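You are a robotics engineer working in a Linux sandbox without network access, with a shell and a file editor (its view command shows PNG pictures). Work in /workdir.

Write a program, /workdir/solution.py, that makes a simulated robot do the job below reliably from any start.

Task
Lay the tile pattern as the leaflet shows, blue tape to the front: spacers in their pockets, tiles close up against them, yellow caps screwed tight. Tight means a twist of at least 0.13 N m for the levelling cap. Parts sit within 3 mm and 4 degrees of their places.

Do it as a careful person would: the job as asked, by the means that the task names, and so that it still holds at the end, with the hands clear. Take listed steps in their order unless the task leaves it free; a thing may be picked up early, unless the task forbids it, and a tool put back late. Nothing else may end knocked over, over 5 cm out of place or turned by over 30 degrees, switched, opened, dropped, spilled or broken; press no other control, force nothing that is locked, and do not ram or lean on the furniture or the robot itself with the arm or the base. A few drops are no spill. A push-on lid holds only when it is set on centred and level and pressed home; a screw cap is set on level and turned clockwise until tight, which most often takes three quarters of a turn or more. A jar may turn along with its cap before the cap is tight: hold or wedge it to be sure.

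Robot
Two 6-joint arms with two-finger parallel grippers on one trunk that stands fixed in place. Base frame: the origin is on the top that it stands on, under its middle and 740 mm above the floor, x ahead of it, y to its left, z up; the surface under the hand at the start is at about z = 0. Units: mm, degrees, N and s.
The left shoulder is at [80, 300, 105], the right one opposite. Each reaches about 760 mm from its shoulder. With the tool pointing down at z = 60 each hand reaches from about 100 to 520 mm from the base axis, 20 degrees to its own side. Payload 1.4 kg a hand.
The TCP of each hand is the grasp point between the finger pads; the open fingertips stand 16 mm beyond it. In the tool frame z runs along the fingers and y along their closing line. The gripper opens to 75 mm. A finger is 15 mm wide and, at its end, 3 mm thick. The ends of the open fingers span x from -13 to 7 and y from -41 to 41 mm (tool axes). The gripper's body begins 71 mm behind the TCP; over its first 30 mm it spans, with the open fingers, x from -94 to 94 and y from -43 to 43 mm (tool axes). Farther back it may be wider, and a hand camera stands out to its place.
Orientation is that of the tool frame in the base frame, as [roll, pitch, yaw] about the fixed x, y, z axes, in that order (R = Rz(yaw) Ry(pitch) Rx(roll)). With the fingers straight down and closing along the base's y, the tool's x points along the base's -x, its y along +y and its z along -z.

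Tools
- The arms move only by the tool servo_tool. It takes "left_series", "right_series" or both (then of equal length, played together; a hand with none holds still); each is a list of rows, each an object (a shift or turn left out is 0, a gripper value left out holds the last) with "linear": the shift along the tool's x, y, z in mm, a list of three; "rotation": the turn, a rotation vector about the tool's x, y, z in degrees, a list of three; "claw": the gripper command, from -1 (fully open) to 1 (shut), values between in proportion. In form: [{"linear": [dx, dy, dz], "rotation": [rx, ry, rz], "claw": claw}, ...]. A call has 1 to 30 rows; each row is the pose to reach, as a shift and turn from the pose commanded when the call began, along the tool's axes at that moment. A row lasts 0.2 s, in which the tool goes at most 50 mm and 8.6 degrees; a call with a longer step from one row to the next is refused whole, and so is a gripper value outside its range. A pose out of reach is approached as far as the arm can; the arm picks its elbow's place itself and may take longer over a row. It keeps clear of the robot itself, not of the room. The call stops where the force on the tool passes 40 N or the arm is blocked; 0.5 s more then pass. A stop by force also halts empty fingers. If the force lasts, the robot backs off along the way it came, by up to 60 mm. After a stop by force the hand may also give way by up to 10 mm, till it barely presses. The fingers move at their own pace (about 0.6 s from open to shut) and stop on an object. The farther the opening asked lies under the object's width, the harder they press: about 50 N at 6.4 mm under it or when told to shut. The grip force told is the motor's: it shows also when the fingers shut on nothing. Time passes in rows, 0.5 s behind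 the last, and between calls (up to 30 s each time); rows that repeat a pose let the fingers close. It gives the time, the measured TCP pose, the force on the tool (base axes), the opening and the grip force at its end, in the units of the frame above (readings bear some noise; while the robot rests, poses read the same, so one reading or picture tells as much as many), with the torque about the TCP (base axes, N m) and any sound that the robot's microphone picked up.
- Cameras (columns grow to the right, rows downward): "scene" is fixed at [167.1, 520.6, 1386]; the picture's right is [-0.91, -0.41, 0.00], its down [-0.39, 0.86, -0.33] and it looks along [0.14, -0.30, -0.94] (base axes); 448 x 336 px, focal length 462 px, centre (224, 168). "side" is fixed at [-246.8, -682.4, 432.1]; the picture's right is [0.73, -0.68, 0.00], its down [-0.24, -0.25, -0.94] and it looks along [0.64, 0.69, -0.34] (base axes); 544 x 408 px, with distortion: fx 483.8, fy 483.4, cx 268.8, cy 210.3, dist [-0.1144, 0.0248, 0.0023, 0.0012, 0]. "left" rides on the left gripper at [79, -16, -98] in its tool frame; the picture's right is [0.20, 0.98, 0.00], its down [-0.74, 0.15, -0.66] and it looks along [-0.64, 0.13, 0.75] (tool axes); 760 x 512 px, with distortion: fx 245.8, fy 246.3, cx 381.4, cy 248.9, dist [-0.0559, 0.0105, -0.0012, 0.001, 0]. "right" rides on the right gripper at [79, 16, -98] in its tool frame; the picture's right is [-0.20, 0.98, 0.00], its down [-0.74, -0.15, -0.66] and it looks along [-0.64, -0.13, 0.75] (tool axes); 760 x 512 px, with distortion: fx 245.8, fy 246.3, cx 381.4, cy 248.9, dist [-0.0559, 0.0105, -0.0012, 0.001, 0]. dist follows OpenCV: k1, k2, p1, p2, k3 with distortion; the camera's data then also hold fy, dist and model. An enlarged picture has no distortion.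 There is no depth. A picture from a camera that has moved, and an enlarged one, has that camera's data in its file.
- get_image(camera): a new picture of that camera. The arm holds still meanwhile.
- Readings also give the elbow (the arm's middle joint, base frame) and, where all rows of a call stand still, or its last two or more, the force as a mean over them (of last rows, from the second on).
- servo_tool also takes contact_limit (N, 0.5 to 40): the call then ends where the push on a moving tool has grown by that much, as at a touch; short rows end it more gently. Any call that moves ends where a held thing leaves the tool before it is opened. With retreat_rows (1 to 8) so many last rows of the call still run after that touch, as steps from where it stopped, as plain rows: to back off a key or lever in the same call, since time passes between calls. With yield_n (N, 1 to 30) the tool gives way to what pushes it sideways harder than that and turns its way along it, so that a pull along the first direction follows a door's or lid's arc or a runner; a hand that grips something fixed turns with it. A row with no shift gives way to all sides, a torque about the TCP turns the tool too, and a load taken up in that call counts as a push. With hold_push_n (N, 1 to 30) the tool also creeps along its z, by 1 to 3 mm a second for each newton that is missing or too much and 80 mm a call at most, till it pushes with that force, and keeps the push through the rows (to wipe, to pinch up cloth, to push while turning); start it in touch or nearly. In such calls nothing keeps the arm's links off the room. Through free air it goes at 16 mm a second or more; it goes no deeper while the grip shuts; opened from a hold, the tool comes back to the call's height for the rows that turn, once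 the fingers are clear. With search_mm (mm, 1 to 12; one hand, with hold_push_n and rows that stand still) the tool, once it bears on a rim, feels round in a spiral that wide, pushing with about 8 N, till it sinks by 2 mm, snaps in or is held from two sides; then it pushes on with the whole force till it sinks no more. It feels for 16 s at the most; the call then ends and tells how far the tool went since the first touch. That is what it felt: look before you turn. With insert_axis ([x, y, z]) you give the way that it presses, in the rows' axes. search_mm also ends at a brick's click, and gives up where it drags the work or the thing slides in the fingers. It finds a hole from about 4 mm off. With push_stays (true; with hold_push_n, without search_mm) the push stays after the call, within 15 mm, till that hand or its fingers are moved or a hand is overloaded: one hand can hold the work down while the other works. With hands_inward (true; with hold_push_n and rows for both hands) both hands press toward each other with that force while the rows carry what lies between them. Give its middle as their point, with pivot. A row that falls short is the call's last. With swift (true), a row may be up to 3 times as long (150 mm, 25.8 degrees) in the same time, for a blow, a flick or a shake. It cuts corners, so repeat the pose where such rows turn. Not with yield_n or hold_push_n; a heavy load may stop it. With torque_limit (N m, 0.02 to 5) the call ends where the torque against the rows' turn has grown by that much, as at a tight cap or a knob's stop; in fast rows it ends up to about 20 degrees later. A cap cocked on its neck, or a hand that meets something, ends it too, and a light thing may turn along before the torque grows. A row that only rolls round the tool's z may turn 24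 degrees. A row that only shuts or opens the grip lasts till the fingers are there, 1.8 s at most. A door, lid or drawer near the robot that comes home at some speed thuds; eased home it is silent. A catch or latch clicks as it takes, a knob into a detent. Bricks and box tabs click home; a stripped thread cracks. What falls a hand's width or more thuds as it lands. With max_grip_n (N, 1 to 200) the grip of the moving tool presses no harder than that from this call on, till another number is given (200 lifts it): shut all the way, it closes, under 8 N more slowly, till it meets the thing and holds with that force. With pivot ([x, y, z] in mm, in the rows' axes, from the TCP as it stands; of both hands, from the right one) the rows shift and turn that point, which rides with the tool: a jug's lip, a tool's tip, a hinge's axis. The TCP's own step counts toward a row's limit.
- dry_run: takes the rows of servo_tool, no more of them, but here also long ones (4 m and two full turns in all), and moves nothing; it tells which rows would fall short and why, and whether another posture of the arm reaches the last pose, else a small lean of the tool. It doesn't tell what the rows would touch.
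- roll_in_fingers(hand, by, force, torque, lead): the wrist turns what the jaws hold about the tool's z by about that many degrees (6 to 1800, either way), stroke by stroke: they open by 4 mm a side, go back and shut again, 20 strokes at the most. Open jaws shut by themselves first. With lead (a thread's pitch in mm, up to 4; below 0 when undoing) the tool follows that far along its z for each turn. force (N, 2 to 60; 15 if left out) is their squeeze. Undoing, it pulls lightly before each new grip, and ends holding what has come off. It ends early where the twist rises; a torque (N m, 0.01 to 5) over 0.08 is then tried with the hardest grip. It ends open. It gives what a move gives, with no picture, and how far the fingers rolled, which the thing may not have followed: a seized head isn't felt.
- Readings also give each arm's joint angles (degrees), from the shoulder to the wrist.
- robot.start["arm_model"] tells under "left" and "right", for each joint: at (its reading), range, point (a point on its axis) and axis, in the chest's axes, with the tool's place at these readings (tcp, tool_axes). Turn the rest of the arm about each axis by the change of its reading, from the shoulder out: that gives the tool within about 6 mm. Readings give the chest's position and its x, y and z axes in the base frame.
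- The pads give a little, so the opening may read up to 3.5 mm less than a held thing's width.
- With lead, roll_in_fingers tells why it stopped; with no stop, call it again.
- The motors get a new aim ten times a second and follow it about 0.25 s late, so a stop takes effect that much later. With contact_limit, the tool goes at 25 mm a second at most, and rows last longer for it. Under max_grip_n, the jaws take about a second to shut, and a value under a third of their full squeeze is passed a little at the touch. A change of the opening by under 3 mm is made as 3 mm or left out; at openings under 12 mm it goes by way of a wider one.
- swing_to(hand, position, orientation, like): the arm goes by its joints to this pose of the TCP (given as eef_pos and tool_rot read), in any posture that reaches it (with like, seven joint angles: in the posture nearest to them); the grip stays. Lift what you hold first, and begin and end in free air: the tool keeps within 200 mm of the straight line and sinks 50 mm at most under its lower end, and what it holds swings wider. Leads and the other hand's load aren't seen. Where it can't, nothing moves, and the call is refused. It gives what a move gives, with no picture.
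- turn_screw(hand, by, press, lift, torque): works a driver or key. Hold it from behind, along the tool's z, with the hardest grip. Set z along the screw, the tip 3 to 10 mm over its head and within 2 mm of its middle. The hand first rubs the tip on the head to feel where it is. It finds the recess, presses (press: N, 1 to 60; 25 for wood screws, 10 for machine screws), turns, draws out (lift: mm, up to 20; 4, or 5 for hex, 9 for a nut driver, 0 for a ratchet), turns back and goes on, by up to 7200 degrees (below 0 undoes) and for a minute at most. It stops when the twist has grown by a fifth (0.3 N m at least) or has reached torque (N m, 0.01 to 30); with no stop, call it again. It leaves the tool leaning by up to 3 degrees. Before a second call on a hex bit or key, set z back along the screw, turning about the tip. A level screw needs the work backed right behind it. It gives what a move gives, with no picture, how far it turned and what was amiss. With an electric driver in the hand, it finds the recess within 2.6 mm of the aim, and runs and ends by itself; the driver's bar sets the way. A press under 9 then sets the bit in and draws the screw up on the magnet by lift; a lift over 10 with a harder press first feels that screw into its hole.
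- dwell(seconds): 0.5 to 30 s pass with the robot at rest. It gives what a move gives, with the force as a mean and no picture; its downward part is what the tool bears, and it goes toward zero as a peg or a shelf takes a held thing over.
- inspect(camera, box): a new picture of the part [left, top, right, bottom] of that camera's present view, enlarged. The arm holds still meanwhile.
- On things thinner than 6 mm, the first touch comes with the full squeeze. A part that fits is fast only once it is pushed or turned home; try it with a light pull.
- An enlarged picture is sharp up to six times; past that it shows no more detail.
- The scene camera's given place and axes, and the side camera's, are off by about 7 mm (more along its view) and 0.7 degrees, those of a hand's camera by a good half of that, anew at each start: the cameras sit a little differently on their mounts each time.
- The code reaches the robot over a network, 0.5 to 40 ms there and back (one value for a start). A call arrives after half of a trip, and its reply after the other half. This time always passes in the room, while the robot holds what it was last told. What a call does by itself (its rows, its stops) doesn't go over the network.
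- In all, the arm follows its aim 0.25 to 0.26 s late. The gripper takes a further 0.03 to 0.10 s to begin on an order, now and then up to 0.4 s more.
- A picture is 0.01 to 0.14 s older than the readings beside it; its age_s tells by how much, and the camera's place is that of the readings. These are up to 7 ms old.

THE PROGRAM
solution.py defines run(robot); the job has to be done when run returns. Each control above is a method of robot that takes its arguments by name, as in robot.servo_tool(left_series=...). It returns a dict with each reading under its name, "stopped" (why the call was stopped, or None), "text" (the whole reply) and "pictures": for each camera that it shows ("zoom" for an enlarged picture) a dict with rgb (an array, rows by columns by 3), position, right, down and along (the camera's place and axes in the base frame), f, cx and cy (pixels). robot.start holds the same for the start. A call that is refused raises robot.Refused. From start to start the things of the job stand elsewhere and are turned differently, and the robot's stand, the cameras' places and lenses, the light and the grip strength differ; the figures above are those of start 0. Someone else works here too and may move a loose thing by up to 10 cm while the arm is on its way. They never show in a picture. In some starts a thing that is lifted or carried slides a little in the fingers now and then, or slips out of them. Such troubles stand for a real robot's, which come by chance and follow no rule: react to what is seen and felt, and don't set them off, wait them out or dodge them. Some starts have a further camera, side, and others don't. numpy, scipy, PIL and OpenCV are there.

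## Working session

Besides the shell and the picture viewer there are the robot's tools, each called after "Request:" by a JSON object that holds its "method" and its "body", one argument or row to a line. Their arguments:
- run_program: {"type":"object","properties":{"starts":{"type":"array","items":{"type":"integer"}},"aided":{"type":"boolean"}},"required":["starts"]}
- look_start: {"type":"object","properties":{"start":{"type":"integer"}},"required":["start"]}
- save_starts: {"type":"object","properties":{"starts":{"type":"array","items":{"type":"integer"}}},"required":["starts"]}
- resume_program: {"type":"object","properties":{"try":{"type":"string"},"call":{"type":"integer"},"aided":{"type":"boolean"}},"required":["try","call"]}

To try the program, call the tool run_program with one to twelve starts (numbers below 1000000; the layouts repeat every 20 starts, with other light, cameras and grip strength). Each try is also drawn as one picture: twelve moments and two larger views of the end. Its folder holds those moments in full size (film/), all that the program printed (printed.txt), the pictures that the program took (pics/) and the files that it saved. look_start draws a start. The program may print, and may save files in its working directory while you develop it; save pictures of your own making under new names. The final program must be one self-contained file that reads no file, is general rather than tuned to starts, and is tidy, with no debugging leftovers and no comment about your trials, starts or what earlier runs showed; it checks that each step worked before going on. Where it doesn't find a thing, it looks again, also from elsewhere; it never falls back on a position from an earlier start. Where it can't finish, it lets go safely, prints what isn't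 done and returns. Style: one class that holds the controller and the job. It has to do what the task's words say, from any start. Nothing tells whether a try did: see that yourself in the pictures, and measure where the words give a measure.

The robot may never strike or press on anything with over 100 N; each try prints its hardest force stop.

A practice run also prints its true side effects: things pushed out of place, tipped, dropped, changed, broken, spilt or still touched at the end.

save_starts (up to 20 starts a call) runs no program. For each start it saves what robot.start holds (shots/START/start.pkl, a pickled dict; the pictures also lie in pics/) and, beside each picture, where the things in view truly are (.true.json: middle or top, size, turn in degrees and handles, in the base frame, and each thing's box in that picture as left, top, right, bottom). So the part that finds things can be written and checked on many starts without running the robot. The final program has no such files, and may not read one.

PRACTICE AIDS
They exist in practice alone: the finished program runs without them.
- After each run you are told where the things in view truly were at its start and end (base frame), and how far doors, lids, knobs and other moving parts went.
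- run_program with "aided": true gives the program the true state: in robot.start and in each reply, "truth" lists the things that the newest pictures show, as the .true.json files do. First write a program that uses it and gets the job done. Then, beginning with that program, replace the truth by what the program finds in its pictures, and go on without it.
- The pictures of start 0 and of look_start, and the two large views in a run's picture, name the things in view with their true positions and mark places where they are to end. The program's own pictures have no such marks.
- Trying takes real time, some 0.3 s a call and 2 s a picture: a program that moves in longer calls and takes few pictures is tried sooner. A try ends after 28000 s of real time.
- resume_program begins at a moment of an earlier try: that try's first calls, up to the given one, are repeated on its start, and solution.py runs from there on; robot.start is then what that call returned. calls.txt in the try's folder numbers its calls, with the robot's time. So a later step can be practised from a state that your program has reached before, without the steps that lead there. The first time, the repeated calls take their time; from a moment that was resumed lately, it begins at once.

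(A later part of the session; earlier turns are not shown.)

```bash
cd /workdir && sed -n 1,420p solution.py
```

```text
"""Lays the tile pattern of the leaflet: spacers, three rows of tiles, levelling caps.

Each part is found by fitting its edges to the hand cameras' pictures. The arms are first calibrated
on the backer board; every grip and every placement is then steered by pictures taken close by.
Units are mm and degrees. Poses are 4 x 4 matrices; a part's origin is the middle of its underside,
the board's is the middle of its face, with x along the tape and the tape on the side of -y.
"""
import itertools
from types import SimpleNamespace as Record

import cv2
import numpy as np
from numpy.linalg import inv, norm
from scipy.linalg import eigh
from scipy.ndimage import gaussian_filter1d
from scipy.optimize import least_squares, linear_sum_assignment
from scipy.spatial import ConvexHull
from scipy.spatial.transform import Rotation

HANDS = ("left", "right")
SIDE = {"left": 1, "right": -1}
DOWN = np.diag([-1.0, 1.0, -1.0, 1.0])

# The kit.
PATTERN = {"middle": ("green", "cream", "red"), "back": ("green", "red", "cream"), "front": ("red", "green", "cream")}
ROW_AT = {"middle": 0, "back": 54, "front": -54}
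COLUMN_AT = (-104, 0, 104)
POCKETS = [(u, v) for u in (-52, 52) for v in (-27, 27)]
POCKET_DEPTH = 4
BOARD_THICKNESS = 12
RACK_HEIGHT = 6
HEIGHT = {"spacer": 40, "tile": 9, "cap": 24}
CAP_SEAT = 10.1
CAP_PITCH = 2.5
CAP_TWIST = 0.165
STOCK = {"spacer": 4, "cap": 4, "green": 3, "red": 3, "cream": 3}

# Grips: the width between the fingers, the tips' height over the part's underside, the openings before and after,
# the headings that the hand may have, and how many turns of the part look alike.
GRIP = {"spacer": Record(width=8, tips=22, wide=34, loose=24, headings=np.arange(0, 360, 15), alike=4),
        "tile": Record(width=50, tips=1.5, wide=75, loose=56, headings=np.array([0, 180]), alike=2),
        "cap": Record(width=25.5, tips=10.5, wide=52, loose=38, headings=np.arange(0, 360, 15), alike=24)}
LEANS = np.array([0, 4, 8, 12, 16, 20])
# A fallen part is gripped across its waist: how far up its axis that is, and how far the tips reach past the axis.
WAIST = {"spacer": Record(height=26, depth=4), "cap": Record(height=20, depth=8)}

# The arms.
JOINTS = [0, 1, 3, 4, 5, 6]
FRICTION = np.array([0.15, 0.43, 0.25, 0.28, 0.28, 0.25])
BACKLASH = np.array([0.13, 0.05, 0.02, 0.02, 0.05, 0.04])
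SWERVE = np.array([0.3, 0, 0, 0, 0.5, 0.5])
MID_POSTURE = np.array([0, 25, 80, 75, 90, 0])
MODEL_SPREAD = np.r_[[3] * 6, [1] * 6, [1.5] * 3, 3, 3, 3, 0.5, 0.5, 0.1, 1, 1, 1, 0.4, 0.4, 0.4]
FULL_OPENING = 75
FINGERTIP = 16
# A finger's cross-sections in the tool's frame: z, the x of its far edge, its thickness.
FINGER = np.array([(-75, -70, 29), (-52, -62, 29), (-10, -28, 7.2), (16, -5, 2.7)])
# The postures from which an arm looks at the board: turn, lean, roll, height, distance before the middle.
POSTURES = [(0, 8, 0, 125, 0), (50, 5, 8, 125, 0), (20, 3, 0, 70, 50), (100, 15, -6, 90, 30), (55, 22, -8, 70, 20),
            (5, 25, 8, 110, 0), (-45, 5, -8, 80, 30), (-95, 10, 5, 100, 20)]


# Poses

def twist(vectors):
    """Poses from rows of a shift and a rotation vector."""
    vectors = np.asarray(vectors, float)
    flat = vectors.reshape(-1, 6)
    poses = np.tile(np.eye(4), (len(flat), 1, 1))
    poses[:, :3, :3] = Rotation.from_rotvec(flat[:, 3:], degrees=True).as_matrix()
    poses[:, :3, 3] = flat[:, :3]
    return poses.reshape(vectors.shape[:-1] + (4, 4))


def untwist(poses):
    return np.concatenate([poses[..., :3, 3], Rotation.from_matrix(poses[..., :3, :3]).as_rotvec(degrees=True)], -1)


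def frame(x=0.0, y=0.0, z=0.0, yaw=0.0):
    return twist([x, y, z, 0, 0, yaw])


def pitched(angles):
    return twist(np.multiply.outer(angles, np.eye(6)[4]))


def yawed(angles):
    return twist(np.multiply.outer(angles, np.eye(6)[5]))


def apply(pose, points):
    return np.asarray(points, float) @ pose[:3, :3].T + pose[:3, 3]


def bearing(vector):
    return np.degrees(np.arctan2(vector[..., 1], vector[..., 0]))


def yaw_of(pose):
    return bearing(pose[..., :3, 0])


def tilt_of(pose):
    return np.degrees(np.arccos(np.clip(pose[..., 2, 2], -1, 1)))


def wrap(angle, period=360):
    return (angle + period / 2) % period - period / 2


def levelled(pose, z=None, yaw=None):
    return frame(*pose[:2, 3], pose[2, 3] if z is None else z, yaw_of(pose) if yaw is None else yaw)


def between(first, second, count):
    """Poses on the straight way from first to second, without the first."""
    return first @ twist(np.linspace(0, 1, count + 1)[1:, None] * untwist(inv(first) @ second))


def grid(*axes):
    return np.stack(np.meshgrid(*axes, indexing="ij"), -1).reshape(-1, len(axes)).astype(float)


def span(half, step):
    return np.arange(-(half // step), half // step + 1) * step


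# Shapes: straight edges, the flanks of round bodies, and convex solids that hide what lies behind them

def solid(*rings, grow=-0.15):
    planes = np.unique(np.round(ConvexHull(np.concatenate(rings)).equations, 4), axis=0)
    planes[:, 3] -= grow
    return planes


def rectangle(a, b, z, x=0.0, y=0.0):
    return np.array([[x - a, y - b, z], [x + a, y - b, z], [x + a, y + b, z], [x - a, y + b, z]], float)


def octagon(a, b, cut, z):
    half = np.array([[-a + cut, -b], [a - cut, -b], [a, -b + cut], [a, b - cut]])
    return np.c_[np.r_[half, -half], np.full(8, z)]


def circle(radius, z, count=24):
    angles = np.arange(count) * 2 * np.pi / count
    return np.c_[radius * np.cos(angles), radius * np.sin(angles), np.full(count, z)]


def lines(starts, ends, weight=1.0, sign=0):
    """Edges; sign is 1 if the picture is brighter to their left, -1 if darker, 0 if that is unknown."""
    return [np.r_[a, b, weight, sign] for a, b in zip(starts, ends)]


def loop(ring, weight=1.0, sign=0):
    return lines(ring, np.roll(ring, -1, 0), weight, sign)


def shape(edges, solids, flanks=()):
    cloud = [np.linspace(edge[:3], edge[3:6], int(norm(edge[3:6] - edge[:3]) / 7) + 1, endpoint=False) for edge in edges]
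    return Record(edges=np.array(edges), solids=solids, flanks=flanks, cloud=np.concatenate(cloud))


def board_shape():
    a, b = 168, 115
    edges = loop(rectangle(a, b, 0), sign=1) + loop(rectangle(a, b, -BOARD_THICKNESS), 0.3)
    edges += loop(rectangle(50, 6, 0.2, y=-107), sign=-1)
    solids = [solid(rectangle(a, b, -POCKET_DEPTH - 0.1), rectangle(a, b, -BOARD_THICKNESS))]
    for x in (-161, 161):
        top, foot = rectangle(5, 90, 9.2, x), rectangle(5, 90, 0, x)
        edges += loop(top) + loop(foot, 0.7) + lines(top, foot)
        solids.append(solid(top, foot))
    for x, y in POCKETS:
        edges += loop(rectangle(12.5, 12.5, 0, x, y), sign=-1) + loop(rectangle(12.5, 12.5, -POCKET_DEPTH, x, y), 0.7)
    for low, high in ((-a, -64.5), (-39.5, 39.5), (64.5, a)):
        solids.append(solid(*[rectangle((high - low) / 2, b, z, x=(low + high) / 2) for z in (0, -BOARD_THICKNESS)]))
    for low, high in ((-b, -39.5), (-14.5, 14.5), (39.5, b)):
        solids.append(solid(*[rectangle(a, (high - low) / 2, z, y=(low + high) / 2) for z in (0, -BOARD_THICKNESS)]))
    return shape(edges, solids)


def spacer_shape():
    top, foot = rectangle(12, 12, 3.9), rectangle(12, 12, 2.1)
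    edges = loop(top) + loop(foot, 0.4) + loop(circle(2.75, 40, 12), 0.7)
    solids = [solid(top, foot), solid(circle(3.95, 3.9, 12), circle(3.95, 36.1, 12), circle(2.75, 40, 12))]
    for yaw in (0, 90):
        root, shoulder, crest = (apply(frame(yaw=yaw), rectangle(12, w, z)) for w, z in ((1.6, 3.9), (1.6, 10.7), (0.45, 12.45)))
        edges += loop(root, 0.6) + loop(shoulder, 0.6) + loop(crest, 0.6) + lines(root, shoulder)
        solids.append(solid(root, shoulder, crest))
    return shape(edges, solids, [(3.95, 12.5, 3.95, 36.1), (3.95, 36.1, 2.75, 40)])


def cap_shape():
    flange, waist, top = circle(19, 0), circle(12.55, 8), circle(12.55, 24)
    edges = loop(flange) + loop(waist, 0.5) + loop(top) + loop(circle(4.45, 24, 16))
    return shape(edges, [solid(flange, circle(19, 1), waist), solid(waist, top)], [(19, 1, 12.55, 8), (12.8, 8, 12.8, 23)])


def tile_shape():
    foot, glaze, brow = (octagon(50, 25, 3.5, z) for z in (1.2, 4.8, 7.7))
    top = octagon(49.05, 24.05, 3.5, 9)
    return shape(loop(foot) + loop(glaze, 0.7) + loop(brow, 0.7) + loop(top, 0.7), [solid(foot, brow, top)])


def finger_shape(opening):
    """The dark outline of the two fingertips, in the tool's frame."""
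    edges = []
    for side in (-1, 1):
        rim = np.array([[7, 7, -9.6], [6.6, 3.6, 11], [6.5, 2.65, 15.7], [5.5, 0.35, 16], [-4.8, 0.35, 16],
                        [-7.8, 0.35, 13], [-12.6, 0.3, 7.4], [-17.5, 0.3, 1.7]])
        rim[:, 1] = side * (rim[:, 1] + opening / 2)
        edges += lines(rim[:-1], rim[1:], sign=-side)
    return shape(edges, [])


def gripper_solids(opening):
    solids = [solid(rectangle(45, 70, -55, -37), rectangle(45, 70, -200, -37), grow=1)]
    for side in (-1, 1):
        rings = [rectangle((7 - far) / 2, thick / 2, z, (7 + far) / 2, side * (opening + thick) / 2) for z, far, thick in FINGER]
        solids += [solid(a, b, grow=1) for a, b in zip(rings, rings[1:])]
    return solids


def in_the_way(hands, opening, points, margin):
    """For each pose of the hand, whether one of the points is this near to the gripper or between its fingers."""
    x, y, z = ((points - hands[:, None, :3, 3]) @ hands[:, :3, :3]).transpose(2, 0, 1)
    far, thick = (np.interp(z, FINGER[:, 0], column) for column in FINGER.T[1:])
    fingers = (z < FINGERTIP + margin) & (far - margin < x) & (x < 7 + margin) & (np.abs(y) < opening / 2 + thick + margin)
    return (fingers | (z < margin - 71) & (np.abs(x) < 100) & (np.abs(y) < 75)).any(1)


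def grips_on(kind, shifts=(0,)):
    """The hand's poses in a part's frame, by heading and lean; the leans repeat for each shift from the middle."""
    grip = GRIP[kind]
    leaning = np.concatenate([frame(x=shift - 6, z=grip.tips) @ pitched(-LEANS) for shift in shifts])
    return yawed(grip.headings)[:, None] @ leaning @ DOWN @ frame(x=-7, z=-FINGERTIP)


def grips_across(kind, leans):
    """The hand's poses about the waist of a part that has fallen toward x, by heading and lean toward x."""
    return pitched(leans) @ yawed([[0], [180]]) @ DOWN @ frame(z=WAIST[kind].depth - FINGERTIP)


SHAPES = {"board": board_shape(), "spacer": spacer_shape(), "cap": cap_shape(), "tile": tile_shape()}


def posed(solids, pose):
    back = inv(pose)
    return [planes @ back for planes in solids]


def flank_edges(body, eye):
    """The lines along which the eye sees the round parts of a body end."""
    edges = []
    for r0, z0, r1, z1 in body.flanks:
        cosine = (r0 + (r1 - r0) * (eye[2] - z0) / (z1 - z0)) / max(norm(eye[:2]), 1e-6)
        if abs(cosine) < 1:
            angles = np.arctan2(eye[1], eye[0]) + np.array([-1, 1]) * np.arccos(cosine)
            rays = np.c_[np.cos(angles), np.sin(angles), [0, 0]]
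            edges += lines(r0 * rays + [0, 0, z0], r1 * rays + [0, 0, z1])
    return np.array(edges).reshape(-1, 8)


def hidden(eye, points, solids):
    result = np.zeros(len(points), bool)
    for planes in solids:
        start = planes[:, :3] @ eye + planes[:, 3]
        end = points @ planes[:, :3].T + planes[:, 3]
        with np.errstate(divide="ignore", invalid="ignore"):
            crossing = start / (start - end)
        enters = np.where((start > 0) & (end <= 0), crossing, 0).max(1)
        leaves = np.where((start <= 0) & (end > 0), crossing, 1).min(1)
        result |= (enters < leaves) & ~((start > 0) & (end > 0)).any(1)
    return result


# Fitting shapes to pictures

def camera_pose(picture):
    pose = np.eye(4)
    pose[:3, :3] = Rotation.from_matrix(np.c_[picture["right"], picture["down"], picture["along"]]).as_matrix()
    pose[:3, 3] = picture["position"]
    return pose


def make_view(picture, pose, solids=()):
    """A picture with the pose of its camera and the solids (in the camera's frame) that block part of it."""
    image = cv2.GaussianBlur(np.asarray(picture["rgb"], np.float32), (0, 0), 0.6)
    return Record(image=image, pose=pose, solids=list(solids), maps={}, size=np.array(image.shape[1::-1]),
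                  focal=np.array([picture["f"], picture.get("fy", picture["f"])], float),
                  centre=np.array([picture["cx"], picture["cy"]], float), dist=picture.get("dist"))


def project(view, points):
    """Pixels of points that are given in the camera's frame."""
    depth = np.maximum(points[..., 2], 1e-3)
    x, y = points[..., 0] / depth, points[..., 1] / depth
    if view.dist is not None:
        k1, k2, p1, p2 = (float(k) for k in view.dist[:4])
        r2 = np.minimum(x * x + y * y, 6)
        gain = 1 + k1 * r2 + k2 * r2 * r2
        x, y = x * gain + 2 * p1 * x * y + p2 * (r2 + 2 * x * x), y * gain + p1 * (r2 + 2 * y * y) + 2 * p2 * x * y
    return np.stack([x, y], -1) * view.focal.astype(points.dtype) + view.centre.astype(points.dtype)


def in_sight(view, points, blockers=()):
    """Which of these points the picture shows."""
    local = apply(inv(view.pose), points)
    pixels = project(view, local)
    seen = (local[:, 2] > 20) & (norm(local[:, :2], axis=1) < 2.3 * local[:, 2])
    seen &= (pixels > 3).all(1) & (pixels < view.size - 3).all(1)
    seen[seen] = ~hidden(np.zeros(3), local[seen], view.solids) & ~hidden(view.pose[:3, 3], points[seen], blockers)
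    return seen


def outline(view, pieces, pose, spacing=4, blockers=()):
    """Visible points on the edges of a body made of (shape, pose in the body) pieces."""
    to_camera = inv(view.pose) @ pose
    eye = inv(to_camera)[:3, 3]
    edges, solids = [], []
    for body, place in pieces:
        own = np.r_[body.edges, flank_edges(body, apply(inv(place), eye))]
        edges.append(np.c_[apply(place, own[:, :3]), apply(place, own[:, 3:6]), own[:, 6:]])
        solids += posed(body.solids, place)
    edges = np.concatenate(edges)
    starts, steps = edges[:, :3], edges[:, 3:6] - edges[:, :3]
    lengths = norm(project(view, apply(to_camera, starts + steps)) - project(view, apply(to_camera, starts)), axis=1)
    counts = np.clip(np.round(lengths / spacing), 1, 60).astype(int)
    index = np.repeat(np.arange(len(edges)), counts)
    along = (np.arange(len(index)) - np.repeat(np.cumsum(counts) - counts, counts) + 0.5) / counts[index]
    points = starts[index] + along[:, None] * steps[index]
    seen = in_sight(view, apply(pose, points), blockers)
    seen[seen] = ~hidden(eye, points[seen], solids)
    index = index[seen]
    weights = edges[index, 6] * np.minimum(lengths[index] / spacing, 1)
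    return Record(points=points[seen], ways=steps[index] / norm(steps[index], axis=1)[:, None], weights=weights,
                  signs=edges[index, 7], index=index)


def edge_map(view, blur):
    """Strength and direction of the picture's edges, as vectors of twice their angle."""
    if not view.maps:
        smooth = cv2.GaussianBlur(view.image, (0, 0), 0.7)
        gx, gy = cv2.Sobel(smooth, -1, 1, 0) / 8, cv2.Sobel(smooth, -1, 0, 1) / 8
        xx, yy, xy = (gx * gx).sum(2), (gy * gy).sum(2), (gx * gy).sum(2)
        view.maps[0] = np.dstack([xx - yy, 2 * xy]) / (xx + yy + 40)[..., None]
    if blur not in view.maps:
        view.maps[blur] = cv2.GaussianBlur(view.maps[0], (0, 0), blur)
    return view.maps[blur]


def agreement(view, marks, poses, blur):
    """How well an outline lies along the picture's edges at each of these poses."""
    field = edge_map(view, round(max(blur, 0.5), 1))
    points, ahead = marks.points.astype(np.float32), (marks.points + 0.5 * marks.ways).astype(np.float32)
    scores = []
    for first in range(0, len(poses), 2000):
        local = (inv(view.pose) @ poses[first:first + 2000]).astype(np.float32)
        turn, shift = local[:, :3, :3].transpose(0, 2, 1), local[:, None, :3, 3]
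        pixels = project(view, points @ turn + shift)
        way = project(view, ahead @ turn + shift) - pixels
        dx, dy = way[..., 0], way[..., 1]
        found = cv2.remap(field, pixels - 0.5, None, cv2.INTER_LINEAR)
        match = ((dy * dy - dx * dx) * found[..., 0] - 2 * dx * dy * found[..., 1]) / (dx * dx + dy * dy + 1e-9)
        scores.append(match @ marks.weights / marks.weights.sum())
    return np.concatenate(scores)


def crossings(view, pixels, ways, reach, signs):
    """Offsets and strengths of the picture's edges on short lines across the outline."""
    across = np.c_[ways[:, 1], -ways[:, 0]]
    step, ticks = np.maximum(reach / 16, 0.4), np.arange(-20, 21)
    spots = pixels[:, None, None] + (step[:, None] * ticks)[:, :, None, None] * across[:, None, None]
    spots = (spots + np.array([-1.3, 0, 1.3])[:, None] * ways[:, None, None] - 0.5).astype(np.float32)
    colours = cv2.remap(view.image, spots.reshape(len(pixels), -1, 2), None, cv2.INTER_LINEAR, borderMode=cv2.BORDER_REPLICATE)
    colours = colours.reshape(len(pixels), len(ticks), 3, 3).mean(2)
    slope = gaussian_filter1d(colours, 1.2, axis=1, order=1, mode="nearest") / np.minimum(step, 1)[:, None, None]
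    steep = norm(slope, axis=2) * (signs[:, None] * slope.sum(2) >= 0)
    before, here, after = steep[:, :-2], steep[:, 1:-1], steep[:, 2:]
    peak = (here > before) & (here >= after)
    fraction = np.where(peak, 0.5 * (before - after) / np.minimum(before - 2 * here + after, -1e-6), 0)
    return (ticks[1:-1] + fraction) * step[:, None], np.where(peak, here * here / (here * here + 36), 0)


def refine(views, pieces, guess, spread, reaches, offset=np.zeros(6), blockers=(), spacing=4):
    """Moves a body from guess (known within spread) onto the edges that lie within each reach in turn."""
    prior = np.diag(1 / np.square(np.array(spread, float)))
    for reach in reaches:
        pose, nudged = guess @ twist(offset), guess @ twist(offset + 0.01 * np.eye(6))
        columns = []
        for view in views:
            marks, to_camera = outline(view, pieces, pose, spacing, blockers), inv(view.pose)
            if len(marks.points) < 6:
                continue
            local = apply(to_camera @ pose, marks.points)
            pixels = project(view, local)
            ways = project(view, apply(to_camera @ pose, marks.points + 0.1 * marks.ways)) - pixels
            ways /= norm(ways, axis=1)[:, None] + 1e-12
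            moves = np.stack([project(view, apply(to_camera @ other, marks.points)) - pixels for other in nudged], -1)
            slopes = (moves[:, 0] * ways[:, 1:] - moves[:, 1] * ways[:, :1]) / 0.01
            window = np.maximum(reach * view.focal[0] / local[:, 2], 2.0)
            columns.append((slopes, ways, window, marks.weights, *crossings(view, pixels, ways, window, marks.signs)))
        if not columns:
            return None
        slopes, ways, window, weights, places, strengths = (np.concatenate(column) for column in zip(*columns))
        change, rows = np.zeros(6), np.arange(len(slopes))
        for shrink in (0.6, 0.45, 0.33, 0.25):
            width = np.maximum(window * shrink, 0.6)
            votes = strengths * np.exp(-0.5 * ((places - (slopes @ change)[:, None]) / width[:, None]) ** 2)
            best = votes.argmax(1)
            support = votes[rows, best] * weights
            trust = support / (2 * width) ** 2
            information = slopes.T @ (slopes * trust[:, None]) + prior
            change = np.linalg.solve(information, slopes.T @ (trust * places[rows, best]) - prior @ offset)
        offset = offset + change
    quality, seen = support.sum() / weights.sum(), weights.sum()
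    weakest = eigh(ways.T * support @ ways, ways.T * weights @ ways + np.eye(2), eigvals_only=True)[0]
    return Record(pose=guess @ twist(offset), offset=offset, doubt=np.sqrt(np.diag(inv(information))), seen=seen, quality=quality,
                  weakest=weakest, merit=quality * seen ** 0.3 * np.exp(-0.02 * np.square(offset / spread).sum()))
```

```bash
cd /workdir && sed -n 420,860p solution.py
```

```text
def locate(views, pieces, guess, offsets, grain, spread, blockers=(), tries=4, finest=0.5):
    """The best fit that begins at one of these offsets from guess, which lie about grain apart."""
    view = views[0]
    scale = view.focal[0] / norm(guess[:3, 3] - view.pose[:3, 3])
    marks = outline(view, pieces, guess, max(6, 2 * scale), blockers)
    if len(marks.points) < 10:
        return None
    poses = guess @ twist(offsets)
    reaches = np.geomspace(max(1.5 * grain, finest), finest, 4)
    starts, tried = [np.zeros(6)], []
    for i in np.argsort(-agreement(view, marks, poses, 0.5 * grain * scale))[:400]:
        points = apply(poses[i], marks.points)
        if len(tried) < tries and all(norm(points - other, axis=1).max() > 2.5 * grain for other in tried):
            tried.append(points)
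            starts.append(offsets[i])
    return best_of(refine(views, pieces, guess, spread, reaches, start, blockers) for start in starts)


def best_of(fits):
    return max(filter(None, fits), key=lambda fit: fit.merit, default=None)


def alone(kind):
    return [(SHAPES[kind], np.eye(4))]


def attitudes(kind):
    """Turns that cover the ways in which a dropped part may lie."""
    step, most, rolls = {"spacer": (20, 120, span(34, 22.5) + 11), "cap": (18, 110, [0]), "tile": (12, 48, span(12, 6))}[kind]
    turns = []
    for tilt in np.arange(0, most + 1, step):
        ways = np.linspace(0, 2 * np.pi, int(360 * np.sin(np.radians(tilt)) / step) + 1, endpoint=False)
        turns += [twist([0, 0, 0, tilt * np.cos(way), tilt * np.sin(way), 0]) @ frame(yaw=roll) for way in ways for roll in rolls]
    return turns


def locate_fallen(view, kind, guess):
    """The pose of a part in any attitude whose middle is near the line of sight through that of the guess, or None."""
    middle = frame(z=0.4 * HEIGHT[kind])
    pieces, centre = [(SHAPES[kind], inv(middle))], guess @ middle
    ray = centre[:3, 3] - view.pose[:3, 3]
    scale, across = view.focal[0] / norm(ray), np.linalg.svd(ray[None])[2][1:]
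    steps = grid(span(18, 2), span(18, 2), [0, 14])
    shifts = twist(np.c_[steps[:, :2] @ across + steps[:, 2:] * ray / ray[2], 0 * steps])
    starts = []
    for turn in attitudes(kind):
        marks = outline(view, pieces, centre @ turn, 3 * scale)
        if len(marks.points) > 10 and (kind == "cap" or (centre @ turn)[:3, 2] @ ray < 0.5 * norm(ray)):
            scores = agreement(view, marks, shifts @ centre @ turn, scale) * marks.weights.sum() ** 0.3
            starts.append((scores.max(), shifts[scores.argmax()] @ centre @ turn))
    spread = [10, 10, 10, 15, 15, 0.01 if kind == "cap" else 15]
    starts = [start for _, start in sorted(starts, key=lambda start: -start[0])[:24]]
    fits = [refine([view], pieces, start, spread, (3.5, 2.5, 1.7, 1.1, 0.7), spacing=8) for start in starts]
    fit = max((fit for fit in fits if fit and tilt_of(fit.pose) < 120), key=lambda fit: fit.merit * fit.weakest, default=None)
    fit = fit and refine([view], pieces, fit.pose, spread, (1.5, 1, 0.7, 0.5))
    if not fit:
        return None
    pose = fit.pose @ inv(middle)
    whole = in_sight(view, apply(pose, SHAPES[kind].cloud)).mean() > 0.9
    likely = kind != "tile" or tile_likeness(view, pose) > -0.08 and tilt_of(pose) < 50
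    if whole and likely and fit.weakest > 0.4 and fit.seen > 150:
        return pose if tilt_of(pose) > 5 else levelled(pose)
    return None


def colours_at(view, points, layers=None):
    """The picture's colours at these points, or the values of three other layers of its size."""
    pixels = project(view, apply(inv(view.pose), points)).astype(np.float32).reshape(-1, points.shape[-2], 2) - 0.5
    return cv2.remap(view.image if layers is None else layers, pixels, None, cv2.INTER_LINEAR).reshape(points.shape)


def board_by_its_tape(view, level):
    """Fits the board to each blue strip that lies at about this height."""
    xs, ys = np.arange(50, 750, 2.0), np.arange(-500, 500, 2.0)
    plan = colours_at(view, grid(xs, ys, [level]).reshape(len(xs), len(ys), 3))
    blueness = (plan[..., 2] - plan[..., 0]) / (plan.sum(2) + 60)
    count, labels, stats, _ = cv2.connectedComponentsWithStats((blueness > 0.12).astype(np.uint8))
    strips = sorted(range(1, count), key=lambda i: abs(np.log(4 * stats[i, cv2.CC_STAT_AREA] / 1200)))
    fits = []
    for strip in strips[:4]:
        rows, columns = np.nonzero(labels == strip)
        points = np.c_[xs[rows], ys[columns]]
        middle = points.mean(0)
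        along = bearing(np.linalg.svd(points - middle, full_matrices=False)[2][0])
        for yaw in (along, along + 180):
            guess = frame(*middle, level, yaw) @ frame(y=107)
            offsets = grid(span(30, 5), span(15, 5), [0], [0], [0], span(9, 1.5))
            fits.append(locate([view], alone("board"), guess, offsets, 5, [30, 30, 5, 0.5, 0.5, 10], tries=2, finest=3))
    return best_of(fits)


def polish(views, pieces, fit, guess, spread, blockers=()):
    """Tries the neighbouring fits too, since edges that run close together are easily taken for one another."""
    offset, merit = fit.offset, 0
    for change in np.r_[np.zeros((1, 6)), np.eye(6)[:5], -np.eye(6)[:5]] * np.minimum(1.5, 1.5 * np.array(spread)):
        other = refine(views, pieces, guess, spread, (0.9, 0.6, 0.4), offset + change, blockers, 8)
        if other and other.merit > 1.08 * merit:
            offset, merit = other.offset, other.merit
    return refine(views, pieces, guess, spread, (0.5, 0.4), offset, blockers) or fit


def standing_out(view, poses, gap):
    """How much tiles at these poses differ from their ground, on the side where they differ least."""
    rims = []
    for grow in (-gap, gap):
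        long_sides, short_sides = grid([-1, 1], np.linspace(-38, 38, 6)), grid([-1, 1], np.linspace(-14, 14, 6))
        rims.append(np.c_[np.r_[long_sides[:, ::-1] * [1, 25 + grow], short_sides * [50 + grow, 1]], np.full(24, 8)])
    points = np.concatenate(rims) @ poses[:, :3, :3].transpose(0, 2, 1) + poses[:, None, :3, 3]
    seen = in_sight(view, points.reshape(-1, 3)).reshape(-1, 2, 4, 6).all(1)
    inner, outer = colours_at(view, points).reshape(-1, 2, 4, 6, 3).swapaxes(0, 1)
    contrast = np.where(seen, norm(inner - outer, axis=3) / (norm(inner + outer, axis=3) + 60), np.inf)
    return np.where(seen.sum(2) > 2, np.sort(contrast)[..., 2], 0).min(1)


def unevenness(view, pose):
    """How much the colour changes along a tile's face."""
    face = apply(pose, grid(span(42, 3), span(18, 6), [9]))
    seen, colours = in_sight(view, face).reshape(-1, 7), colours_at(view, face).reshape(-1, 7, 3)
    steps = norm(colours[2:] - colours[:-2], axis=2) / (norm(colours[2:] + colours[:-2], axis=2) + 60)
    return np.percentile(np.r_[steps[seen[2:] & seen[:-2]], 0], 90)


def glaze_hues(view, pose):
    """How much redder than green a tile looks at its greenest and at its reddest."""
    face = apply(pose, grid(span(42, 7), span(18, 6), [9]))
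    face = face[in_sight(view, face)]
    colours = colours_at(view, face) if len(face) > 20 else np.zeros((1, 3))
    return np.percentile((colours[:, 0] - colours[:, 1]) / (colours.sum(1) + 30), [15, 85])


def tile_likeness(view, pose):
    """What speaks for a tile at this pose, or against it, apart from its edges."""
    greenest, reddest = glaze_hues(view, pose)
    may_glare = greenest < -0.08 or reddest > 0.14
    return 1.5 * min(standing_out(view, pose[None], 4)[0], 0.12) - (1 if may_glare else 2) * unevenness(view, pose) - 0.075


def peaks(points, scores, apart, count):
    """The indices of the best points that lie apart from each other."""
    chosen, scores = [], scores.copy()
    while len(chosen) < count and len(scores) and scores.max() > 0:
        chosen.append(scores.argmax())
        scores[norm(points - points[chosen[-1]], axis=1) < apart] = 0
    return chosen


def likely_places(view, level, middle, reach):
    """Kinds and rough poses of what may be parts that stand at about this height, within reach of the middle."""
    xs = span(reach, 3)
    points = grid(xs, xs, [level + 12]) + [*middle, 0]
    seen = in_sight(view, points) & (norm(points - view.pose[:3, 3], axis=1) < 340)
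    if seen.sum() < 100:
        return []
    plan = points.reshape(len(xs), len(xs), 3)
    red, green, blue = colours_at(view, plan).transpose(2, 0, 1)
    yellow = cv2.blur(((green - 2.2 * blue > 0.08 * red) & (green > 0.55 * red)).astype(np.float32), (11, 11)) - 0.3
    edges = edge_map(view, 0.5)
    layers = cv2.GaussianBlur(np.dstack([edges, norm(edges, axis=2)]), (0, 0), 1.5)
    dense = cv2.blur(colours_at(view, plan, layers), (8, 8))
    colouring = np.ptp([red, green, blue], axis=0) / (np.max([red, green, blue], axis=0) + 20)
    grey_corners = (dense[..., 2] - norm(dense[..., :2], axis=2)) * cv2.blur(np.clip(1.2 - 3 * colouring, 0.05, 1), (8, 8))
    places = [("cap", frame(*points[i, :2], level)) for i in peaks(points, yellow.ravel() * seen, 30, 8)]
    places += [("spacer", frame(*points[i, :2], level)) for i in peaks(points, grey_corners.ravel() * seen, 25, 8)]

    face = np.array(loop(rectangle(49.5, 24.5, 8)))
    steps, shares = face[:, 3:6] - face[:, :3], (np.arange(8)[:, None, None] + 0.5) / 8
    marks = Record(points=(face[:, :3] + shares * steps).reshape(-1, 3), weights=np.ones(32),
                   ways=np.tile(steps / norm(steps, axis=1)[:, None], (8, 1)))
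    middles = points[seen & (np.indices(red.shape) % 2 == 0).all(0).ravel()] - [0, 0, 12 - RACK_HEIGHT]
    poses = twist(np.c_[np.repeat(middles, 24, 0), np.tile(grid([0], [0], np.arange(0, 180, 7.5)), (len(middles), 1))])
    scores = agreement(view, marks, poses, 3.5)
    best = np.argsort(-scores)[:3000]
    scores = scores[best] + 0.8 * np.minimum(standing_out(view, poses[best], 8), 0.12)
    return places + [("tile", pose) for pose in poses[best[peaks(poses[best, :2, 3], scores - 0.1, 25, 12)]]]


def seen_part(view, kind, pose, sure, clarity, stray=False):
    return Record(kind=kind, pose=pose, sure=sure, clarity=clarity, stray=stray, hues=glaze_hues(view, pose), sides=[],
                  slot=None, in_hand=None)


def parts_in(view, level):
    """What a picture shows of parts, the clearest first; the doubtful ones are marked."""
    found = []
    for kind, guess in likely_places(view, level, view.pose[:2, 3], 270):
        turns = {"tile": span(6, 3), "spacer": span(44, 8), "cap": [0]}[kind]
        offsets = grid(span(12, 2), span(12, 2), span(8, 8), [0], [0], turns)
        fit = locate([view], alone(kind), guess, offsets, 2, [12, 12, 8, 1.5, 1.5, 0.01 if kind == "cap" else 45], tries=2, finest=1)
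        if not fit or fit.seen < 15:
            continue
        likeness = fit.quality + (tile_likeness(view, fit.pose) if kind == "tile" else 0)
        if likeness > (0.38 if kind == "tile" else 0.45):
            sure = likeness > 0.5 and in_sight(view, apply(fit.pose, SHAPES[kind].cloud)).mean() > 0.8
            found.append(seen_part(view, kind, fit.pose, sure, likeness * fit.seen ** 0.3))
    return sorted(found, key=lambda part: (not part.sure, -part.clarity))


def sort_of(part):
    if part.kind != "tile":
        return part.kind
    return "green" if part.hues[0] < -0.07 else "red" if part.hues[1] > 0.11 else "cream"


def add_hues(part, hues):
    """Glare only ever hides a glaze's colour, so the strongest hues of all looks count."""
    part.hues = np.array([min(part.hues[0], hues[0]), max(part.hues[1], hues[1])])


def same_spot(first, second):
    return first.kind == second.kind and norm(first.pose[:2, 3] - second.pose[:2, 3]) < (46 if first.kind == "tile" else 20)


def lies_at(part, kind, pose):
    """Whether a thing of this kind at this pose is that part, rather than one that lies on it or beside it."""
    aligned = kind != "tile" or abs(wrap(yaw_of(pose) - yaw_of(part.pose), 180)) < 10
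    return part.kind == kind and aligned and norm(pose[:2, 3] - part.pose[:2, 3]) < 18


def has_fallen(part):
    return part.kind in WAIST and tilt_of(part.pose) > 20

# Kinematics. An arm's model holds its joints' offsets, gains and sag, and the offsets of its foot and its hand.

def make_arm(start, hand):
    given, chest = start["arm_model"][hand], np.array(start["chest position"], float)
    axes = np.array(given["axis"], float)[JOINTS]
    tool = np.eye(4)
    tool[:3, :3] = Rotation.from_matrix(np.array(given["tool_axes"]).T).as_matrix()
    tool[:3, 3] = given["tcp"] + chest
    arm = Record(name=hand, axes=axes / norm(axes, axis=1)[:, None], points=np.array(given["point"])[JOINTS] + chest,
                 zero=np.array(given["at"])[JOINTS], limits=np.array(given["range"])[JOINTS], tool=tool,
                 model=np.zeros(len(MODEL_SPREAD)), sightings=[], held=None, taken_at=None, sag=np.zeros(6), drive=np.zeros(6),
                 play=np.zeros(6), fingers_found=False, command=tool_reading(start, hand))
    arm.foot = arm.points[0]
    arm.motors = arm.goal = motor_angles(arm, start)
    arm.camera = inv(arm.command) @ camera_pose(start["pictures"][hand])
    arm.lens = make_view(start["pictures"][hand], np.eye(4))
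    return arm


def tool_reading(reply, hand):
    pose = np.eye(4)
    pose[:3, :3] = Rotation.from_euler("xyz", reply[hand + "_tool_rot"], degrees=True).as_matrix()
    pose[:3, 3] = reply[hand + "_eef_pos"]
    return pose


def motor_angles(arm, reply):
    """The joint angles, made finer by the reading of the tool's pose."""
    angles = np.array(reply[arm.name + "_joint angles"], float)[JOINTS]
    finer = solve(arm, tool_reading(reply, arm.name)[None], angles, chain)[0][0]
    return np.clip(finer, angles - 0.05, angles + 0.05)


def chain(arm, angles):
    """Tool poses as the motors tell them for rows of joint angles, and their Jacobians."""
    count = len(angles)
    turns = Rotation.from_rotvec(((angles - arm.zero)[..., None] * arm.axes).reshape(-1, 3), degrees=True)
    steps = np.tile(np.eye(4), (count, 6, 1, 1))
    steps[..., :3, :3] = turns.as_matrix().reshape(count, 6, 3, 3)
    steps[..., :3, 3] = arm.points - np.einsum("njab,jb->nja", steps[..., :3, :3], arm.points)
    for joint in range(1, 6):
        steps[:, joint] = steps[:, joint - 1] @ steps[:, joint]
    poses = steps[:, 5] @ arm.tool
    axes = np.einsum("njab,jb->nja", steps[..., :3, :3], arm.axes)
    points = np.einsum("njab,jb->nja", steps[..., :3, :3], arm.points) + steps[..., :3, 3]
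    speeds = np.radians(np.cross(axes, poses[:, None, :3, 3] - points))
    return poses, np.concatenate([speeds, axes], 2).transpose(0, 2, 1)


def true_chain(arm, angles, model=None):
    """The same for the hand as it truly stands."""
    model = arm.model if model is None else model
    bent = angles + model[:6] + model[6:12] * np.radians(angles - MID_POSTURE)
    bent[:, 1:4] += model[12:15] * chain(arm, angles)[1][:, 2, 1:4] / 5
    poses, jacobians = chain(arm, bent)
    foot = frame(*arm.foot)
    return foot @ twist(model[15:21]) @ inv(foot) @ poses @ twist(model[21:27]), jacobians


def solve(arm, targets, near=None, forward=true_chain):
    """Joint angles for these tool poses, and how many degrees they keep from the joints' limits."""
    if near is None:
        toward = bearing(targets[:, :3, 3] - 44 * targets[:, :3, 0] - 150 * targets[:, :3, 2] - arm.foot)
        heading = bearing(targets[:, :3, 1]) - 90
        near = np.tile(MID_POSTURE, (len(targets), 1)).astype(float)
        near[:, 0] = toward * arm.axes[0, 2]
        near[:, 5] = wrap(heading - toward) * np.sign(arm.axes[5, 2])
    angles = np.array(np.broadcast_to(near, (len(targets), 6)))
    for _ in range(12):
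        poses, jacobians = forward(arm, angles)
        turn = Rotation.from_matrix(targets[:, :3, :3] @ poses[:, :3, :3].transpose(0, 2, 1)).as_rotvec(degrees=True)
        error = np.c_[targets[:, :3, 3] - poses[:, :3, 3], turn]
        if np.abs(error).max() < 0.01:
            break
        back = jacobians.transpose(0, 2, 1)
        step = np.linalg.solve(back @ jacobians + 1e-3 * np.eye(6), back @ error[..., None])[..., 0]
        angles += step * np.minimum(1, 25 / (np.abs(step).max(1, keepdims=True) + 1e-9))
    room = np.minimum(angles - arm.limits[:, 0], arm.limits[:, 1] - angles).min(1)
    return angles, np.where(np.abs(error).max(1) < 0.2, room, -90)


def solve_leaning(arm, targets, near=None):
    """As solve, but a pose too far for the elbow is drawn in, and one too high for the wrist leans out about the tips."""
    targets = targets.copy()
    for _ in range(16):
        angles, room = solve(arm, targets, near)
        inward = arm.foot[:2] - targets[:, :2, 3]
        far = ((angles[:, 2] < 16) | (room == -90)) & (norm(inward, axis=1) > 380)
        if far.any():
            targets[far, :2, 3] += 0.012 * inward[far]
            continue
        excess = angles[:, 3] - (arm.limits[3, 1] - 1.5)
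        if excess.max() < 0.3:
            break
        toward = np.radians(angles[:, 0] * arm.axes[0, 2])
        axes = np.c_[np.sin(toward), -np.cos(toward), 0 * toward] * np.clip(0.55 * excess, 0, 15)[:, None]
        tips = targets[:, :3, 3] + FINGERTIP * targets[:, :3, 2]
        targets[:, :3, :3] = Rotation.from_rotvec(axes, degrees=True).as_matrix() @ targets[:, :3, :3]
        targets[:, :3, 3] = tips - FINGERTIP * targets[:, :3, 2]
        near = angles
    return angles, room


def clearance(arm, angles):
    """How far the gripper and its camera keep from the arm's own shoulder."""
    tools = chain(arm, angles)[0]
    cameras = (tools @ arm.camera)[:, :3, 3]
    for_camera = norm(cameras[:, :2] - arm.foot[:2], axis=1) - np.clip(163 - 0.6 * cameras[:, 2], 40, 95)
    for_gripper = norm(tools[:, :2, 3] - arm.foot[:2], axis=1) - np.minimum(142, 92 + 0.75 * np.abs(angles[:, 5]))
    return np.minimum(for_camera, for_gripper)


def strain(arm, hands):
    """How near these poses are to the arm's limits: 0 well within them, infinite beyond."""
    angles, room = solve(arm, hands)
    spare, bend = clearance(arm, angles), angles[:, 2] - 25
    cost = 2 * np.maximum(8 - room, 0) + np.maximum(15 - spare, 0) + np.maximum(15 - bend, 0)
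    return np.where((room > 1.5) & (spare > 0) & (bend > 0), cost, np.inf)


def is_calibrated(arm):
    return arm.fingers_found and len(arm.sightings) >= 4


def calibrate(arms, board):
    """Fits the arms' models and the level board's pose to the board as the hands saw it; gives that pose."""
    arms = [arm for arm in arms if arm.sightings]
    count = len(MODEL_SPREAD)

    def misfits(values):
        back, parts = inv(frame(*values[:4])), []
        for arm, model in zip(arms, values[4:].reshape(-1, count)):
            hands = true_chain(arm, np.array([s.angles for s in arm.sightings]), model)[0]
            errors = untwist(back @ hands @ arm.camera @ np.array([s.board for s in arm.sightings]))
            errors = errors / np.array([s.doubt for s in arm.sightings])
            parts.append(errors / (1 + np.square(errors).sum(1, keepdims=True) / 30) ** 0.25)
        anchor = (values[:4] - begin[:4]) / [30, 30, 30, 5]
        return np.r_[np.concatenate(parts).ravel(), (values[4:].reshape(-1, count) / MODEL_SPREAD).ravel(), anchor]

    begin = np.r_[board[:3, 3], yaw_of(board), np.concatenate([arm.model for arm in arms])]
    values = least_squares(misfits, begin, x_scale="jac", max_nfev=25).x
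    for arm, model in zip(arms, values[4:].reshape(-1, count)):
        arm.model = model
    return frame(*values[:4])


def leaflet_steps():
    """The leaflet's steps as lists of slots. A slot's part is set down at its place from the height of rise, and ends at home."""
    def slot(kind, sort, home, rise, outward=0, upward=0):
        return Record(kind=kind, sort=sort, home=home, place=frame(0, outward, upward) @ home, rise=rise, part=None, done=False)

    steps = [[slot("spacer", "spacer", frame(u, v, -POCKET_DEPTH), 7) for u, v in POCKETS]]
    for row, colours in PATTERN.items():
        v = ROW_AT[row]
        steps.append([slot("tile", colour, frame(u, v), 13 if v else 39, 5 * np.sign(v)) for u, colour in zip(COLUMN_AT, colours)])
    return steps + [[slot("cap", "cap", frame(u, v, HEIGHT["tile"]), 21, upward=CAP_SEAT) for u, v in POCKETS]]


class TileSetter:
    """Drives the two arms and does the job. A step that fails its check raises RuntimeError and is tried again."""

    def __init__(self, robot):
        self.robot = robot
        self.reply = robot.start
        self.arms = {hand: make_arm(robot.start, hand) for hand in HANDS}
        self.active = None
        self.level = 2 * BOARD_THICKNESS
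        self.board = None
        self.parts = []
        self.hints = []
        self.letdowns = []
        self.stock_known = False
        self.failed_routes = []
        self.steps = leaflet_steps()

    # Moving

    def hand(self, arm):
        """Where the hand truly is."""
        return true_chain(arm, (arm.motors - arm.play)[None])[0][0]

    def opening(self, arm):
        return self.reply[arm.name + "_gripper_width"]

    def take_reading(self, arm, reply):
        self.reply = reply
        arm.motors = motor_angles(arm, reply)

    def resume(self, arm):
        """After a stop, the servo holds the pose that it has reached."""
        arm.command, arm.goal = tool_reading(self.reply, arm.name), arm.motors - arm.play

    def send(self, arm, commands, opening=None, **options):
        """Has the servo follow these commanded poses."""
        poses, last, pace = [], arm.command, 3 if options.get("swift") else 1
        for command in commands:
            step = untwist(inv(last) @ command)
            poses += list(between(last, command, int(max(norm(step[:3]) / 46, norm(step[3:]) / 8) / pace) + 1))
            last = command
        for first in range(0, len(poses), 30):
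            batch = np.array(poses[first:first + 30])
            rows = [{"linear": step[:3].tolist(), "rotation": step[3:].tolist()} for step in untwist(inv(arm.command) @ batch)]
            if opening is not None:
                rows[0]["claw"] = float(np.clip(1 - 2 * opening / FULL_OPENING, -1, 1))
            self.take_reading(arm, self.robot.servo_tool(**{arm.name + "_series": rows}, **options))
            arm.command = batch[-1]
            short = "out of reach" in self.reply["text"] and norm(untwist(inv(arm.command) @ tool_reading(self.reply, arm.name))) > 6
            if self.reply["stopped"] or short:
                self.resume(arm)
                raise RuntimeError(self.reply["stopped"] or "the arm fell short")

    def follow(self, arm, path, **options):
        """Takes the joints through these angles, commanding ahead of them by their sag, friction and backlash."""
        commands = []
        for angles in path:
            moves = np.abs(angles - arm.goal) > 0.03
            arm.drive = np.where(moves, np.sign(angles - arm.goal), arm.drive)
            arm.goal = np.where(moves, angles, arm.goal)
```

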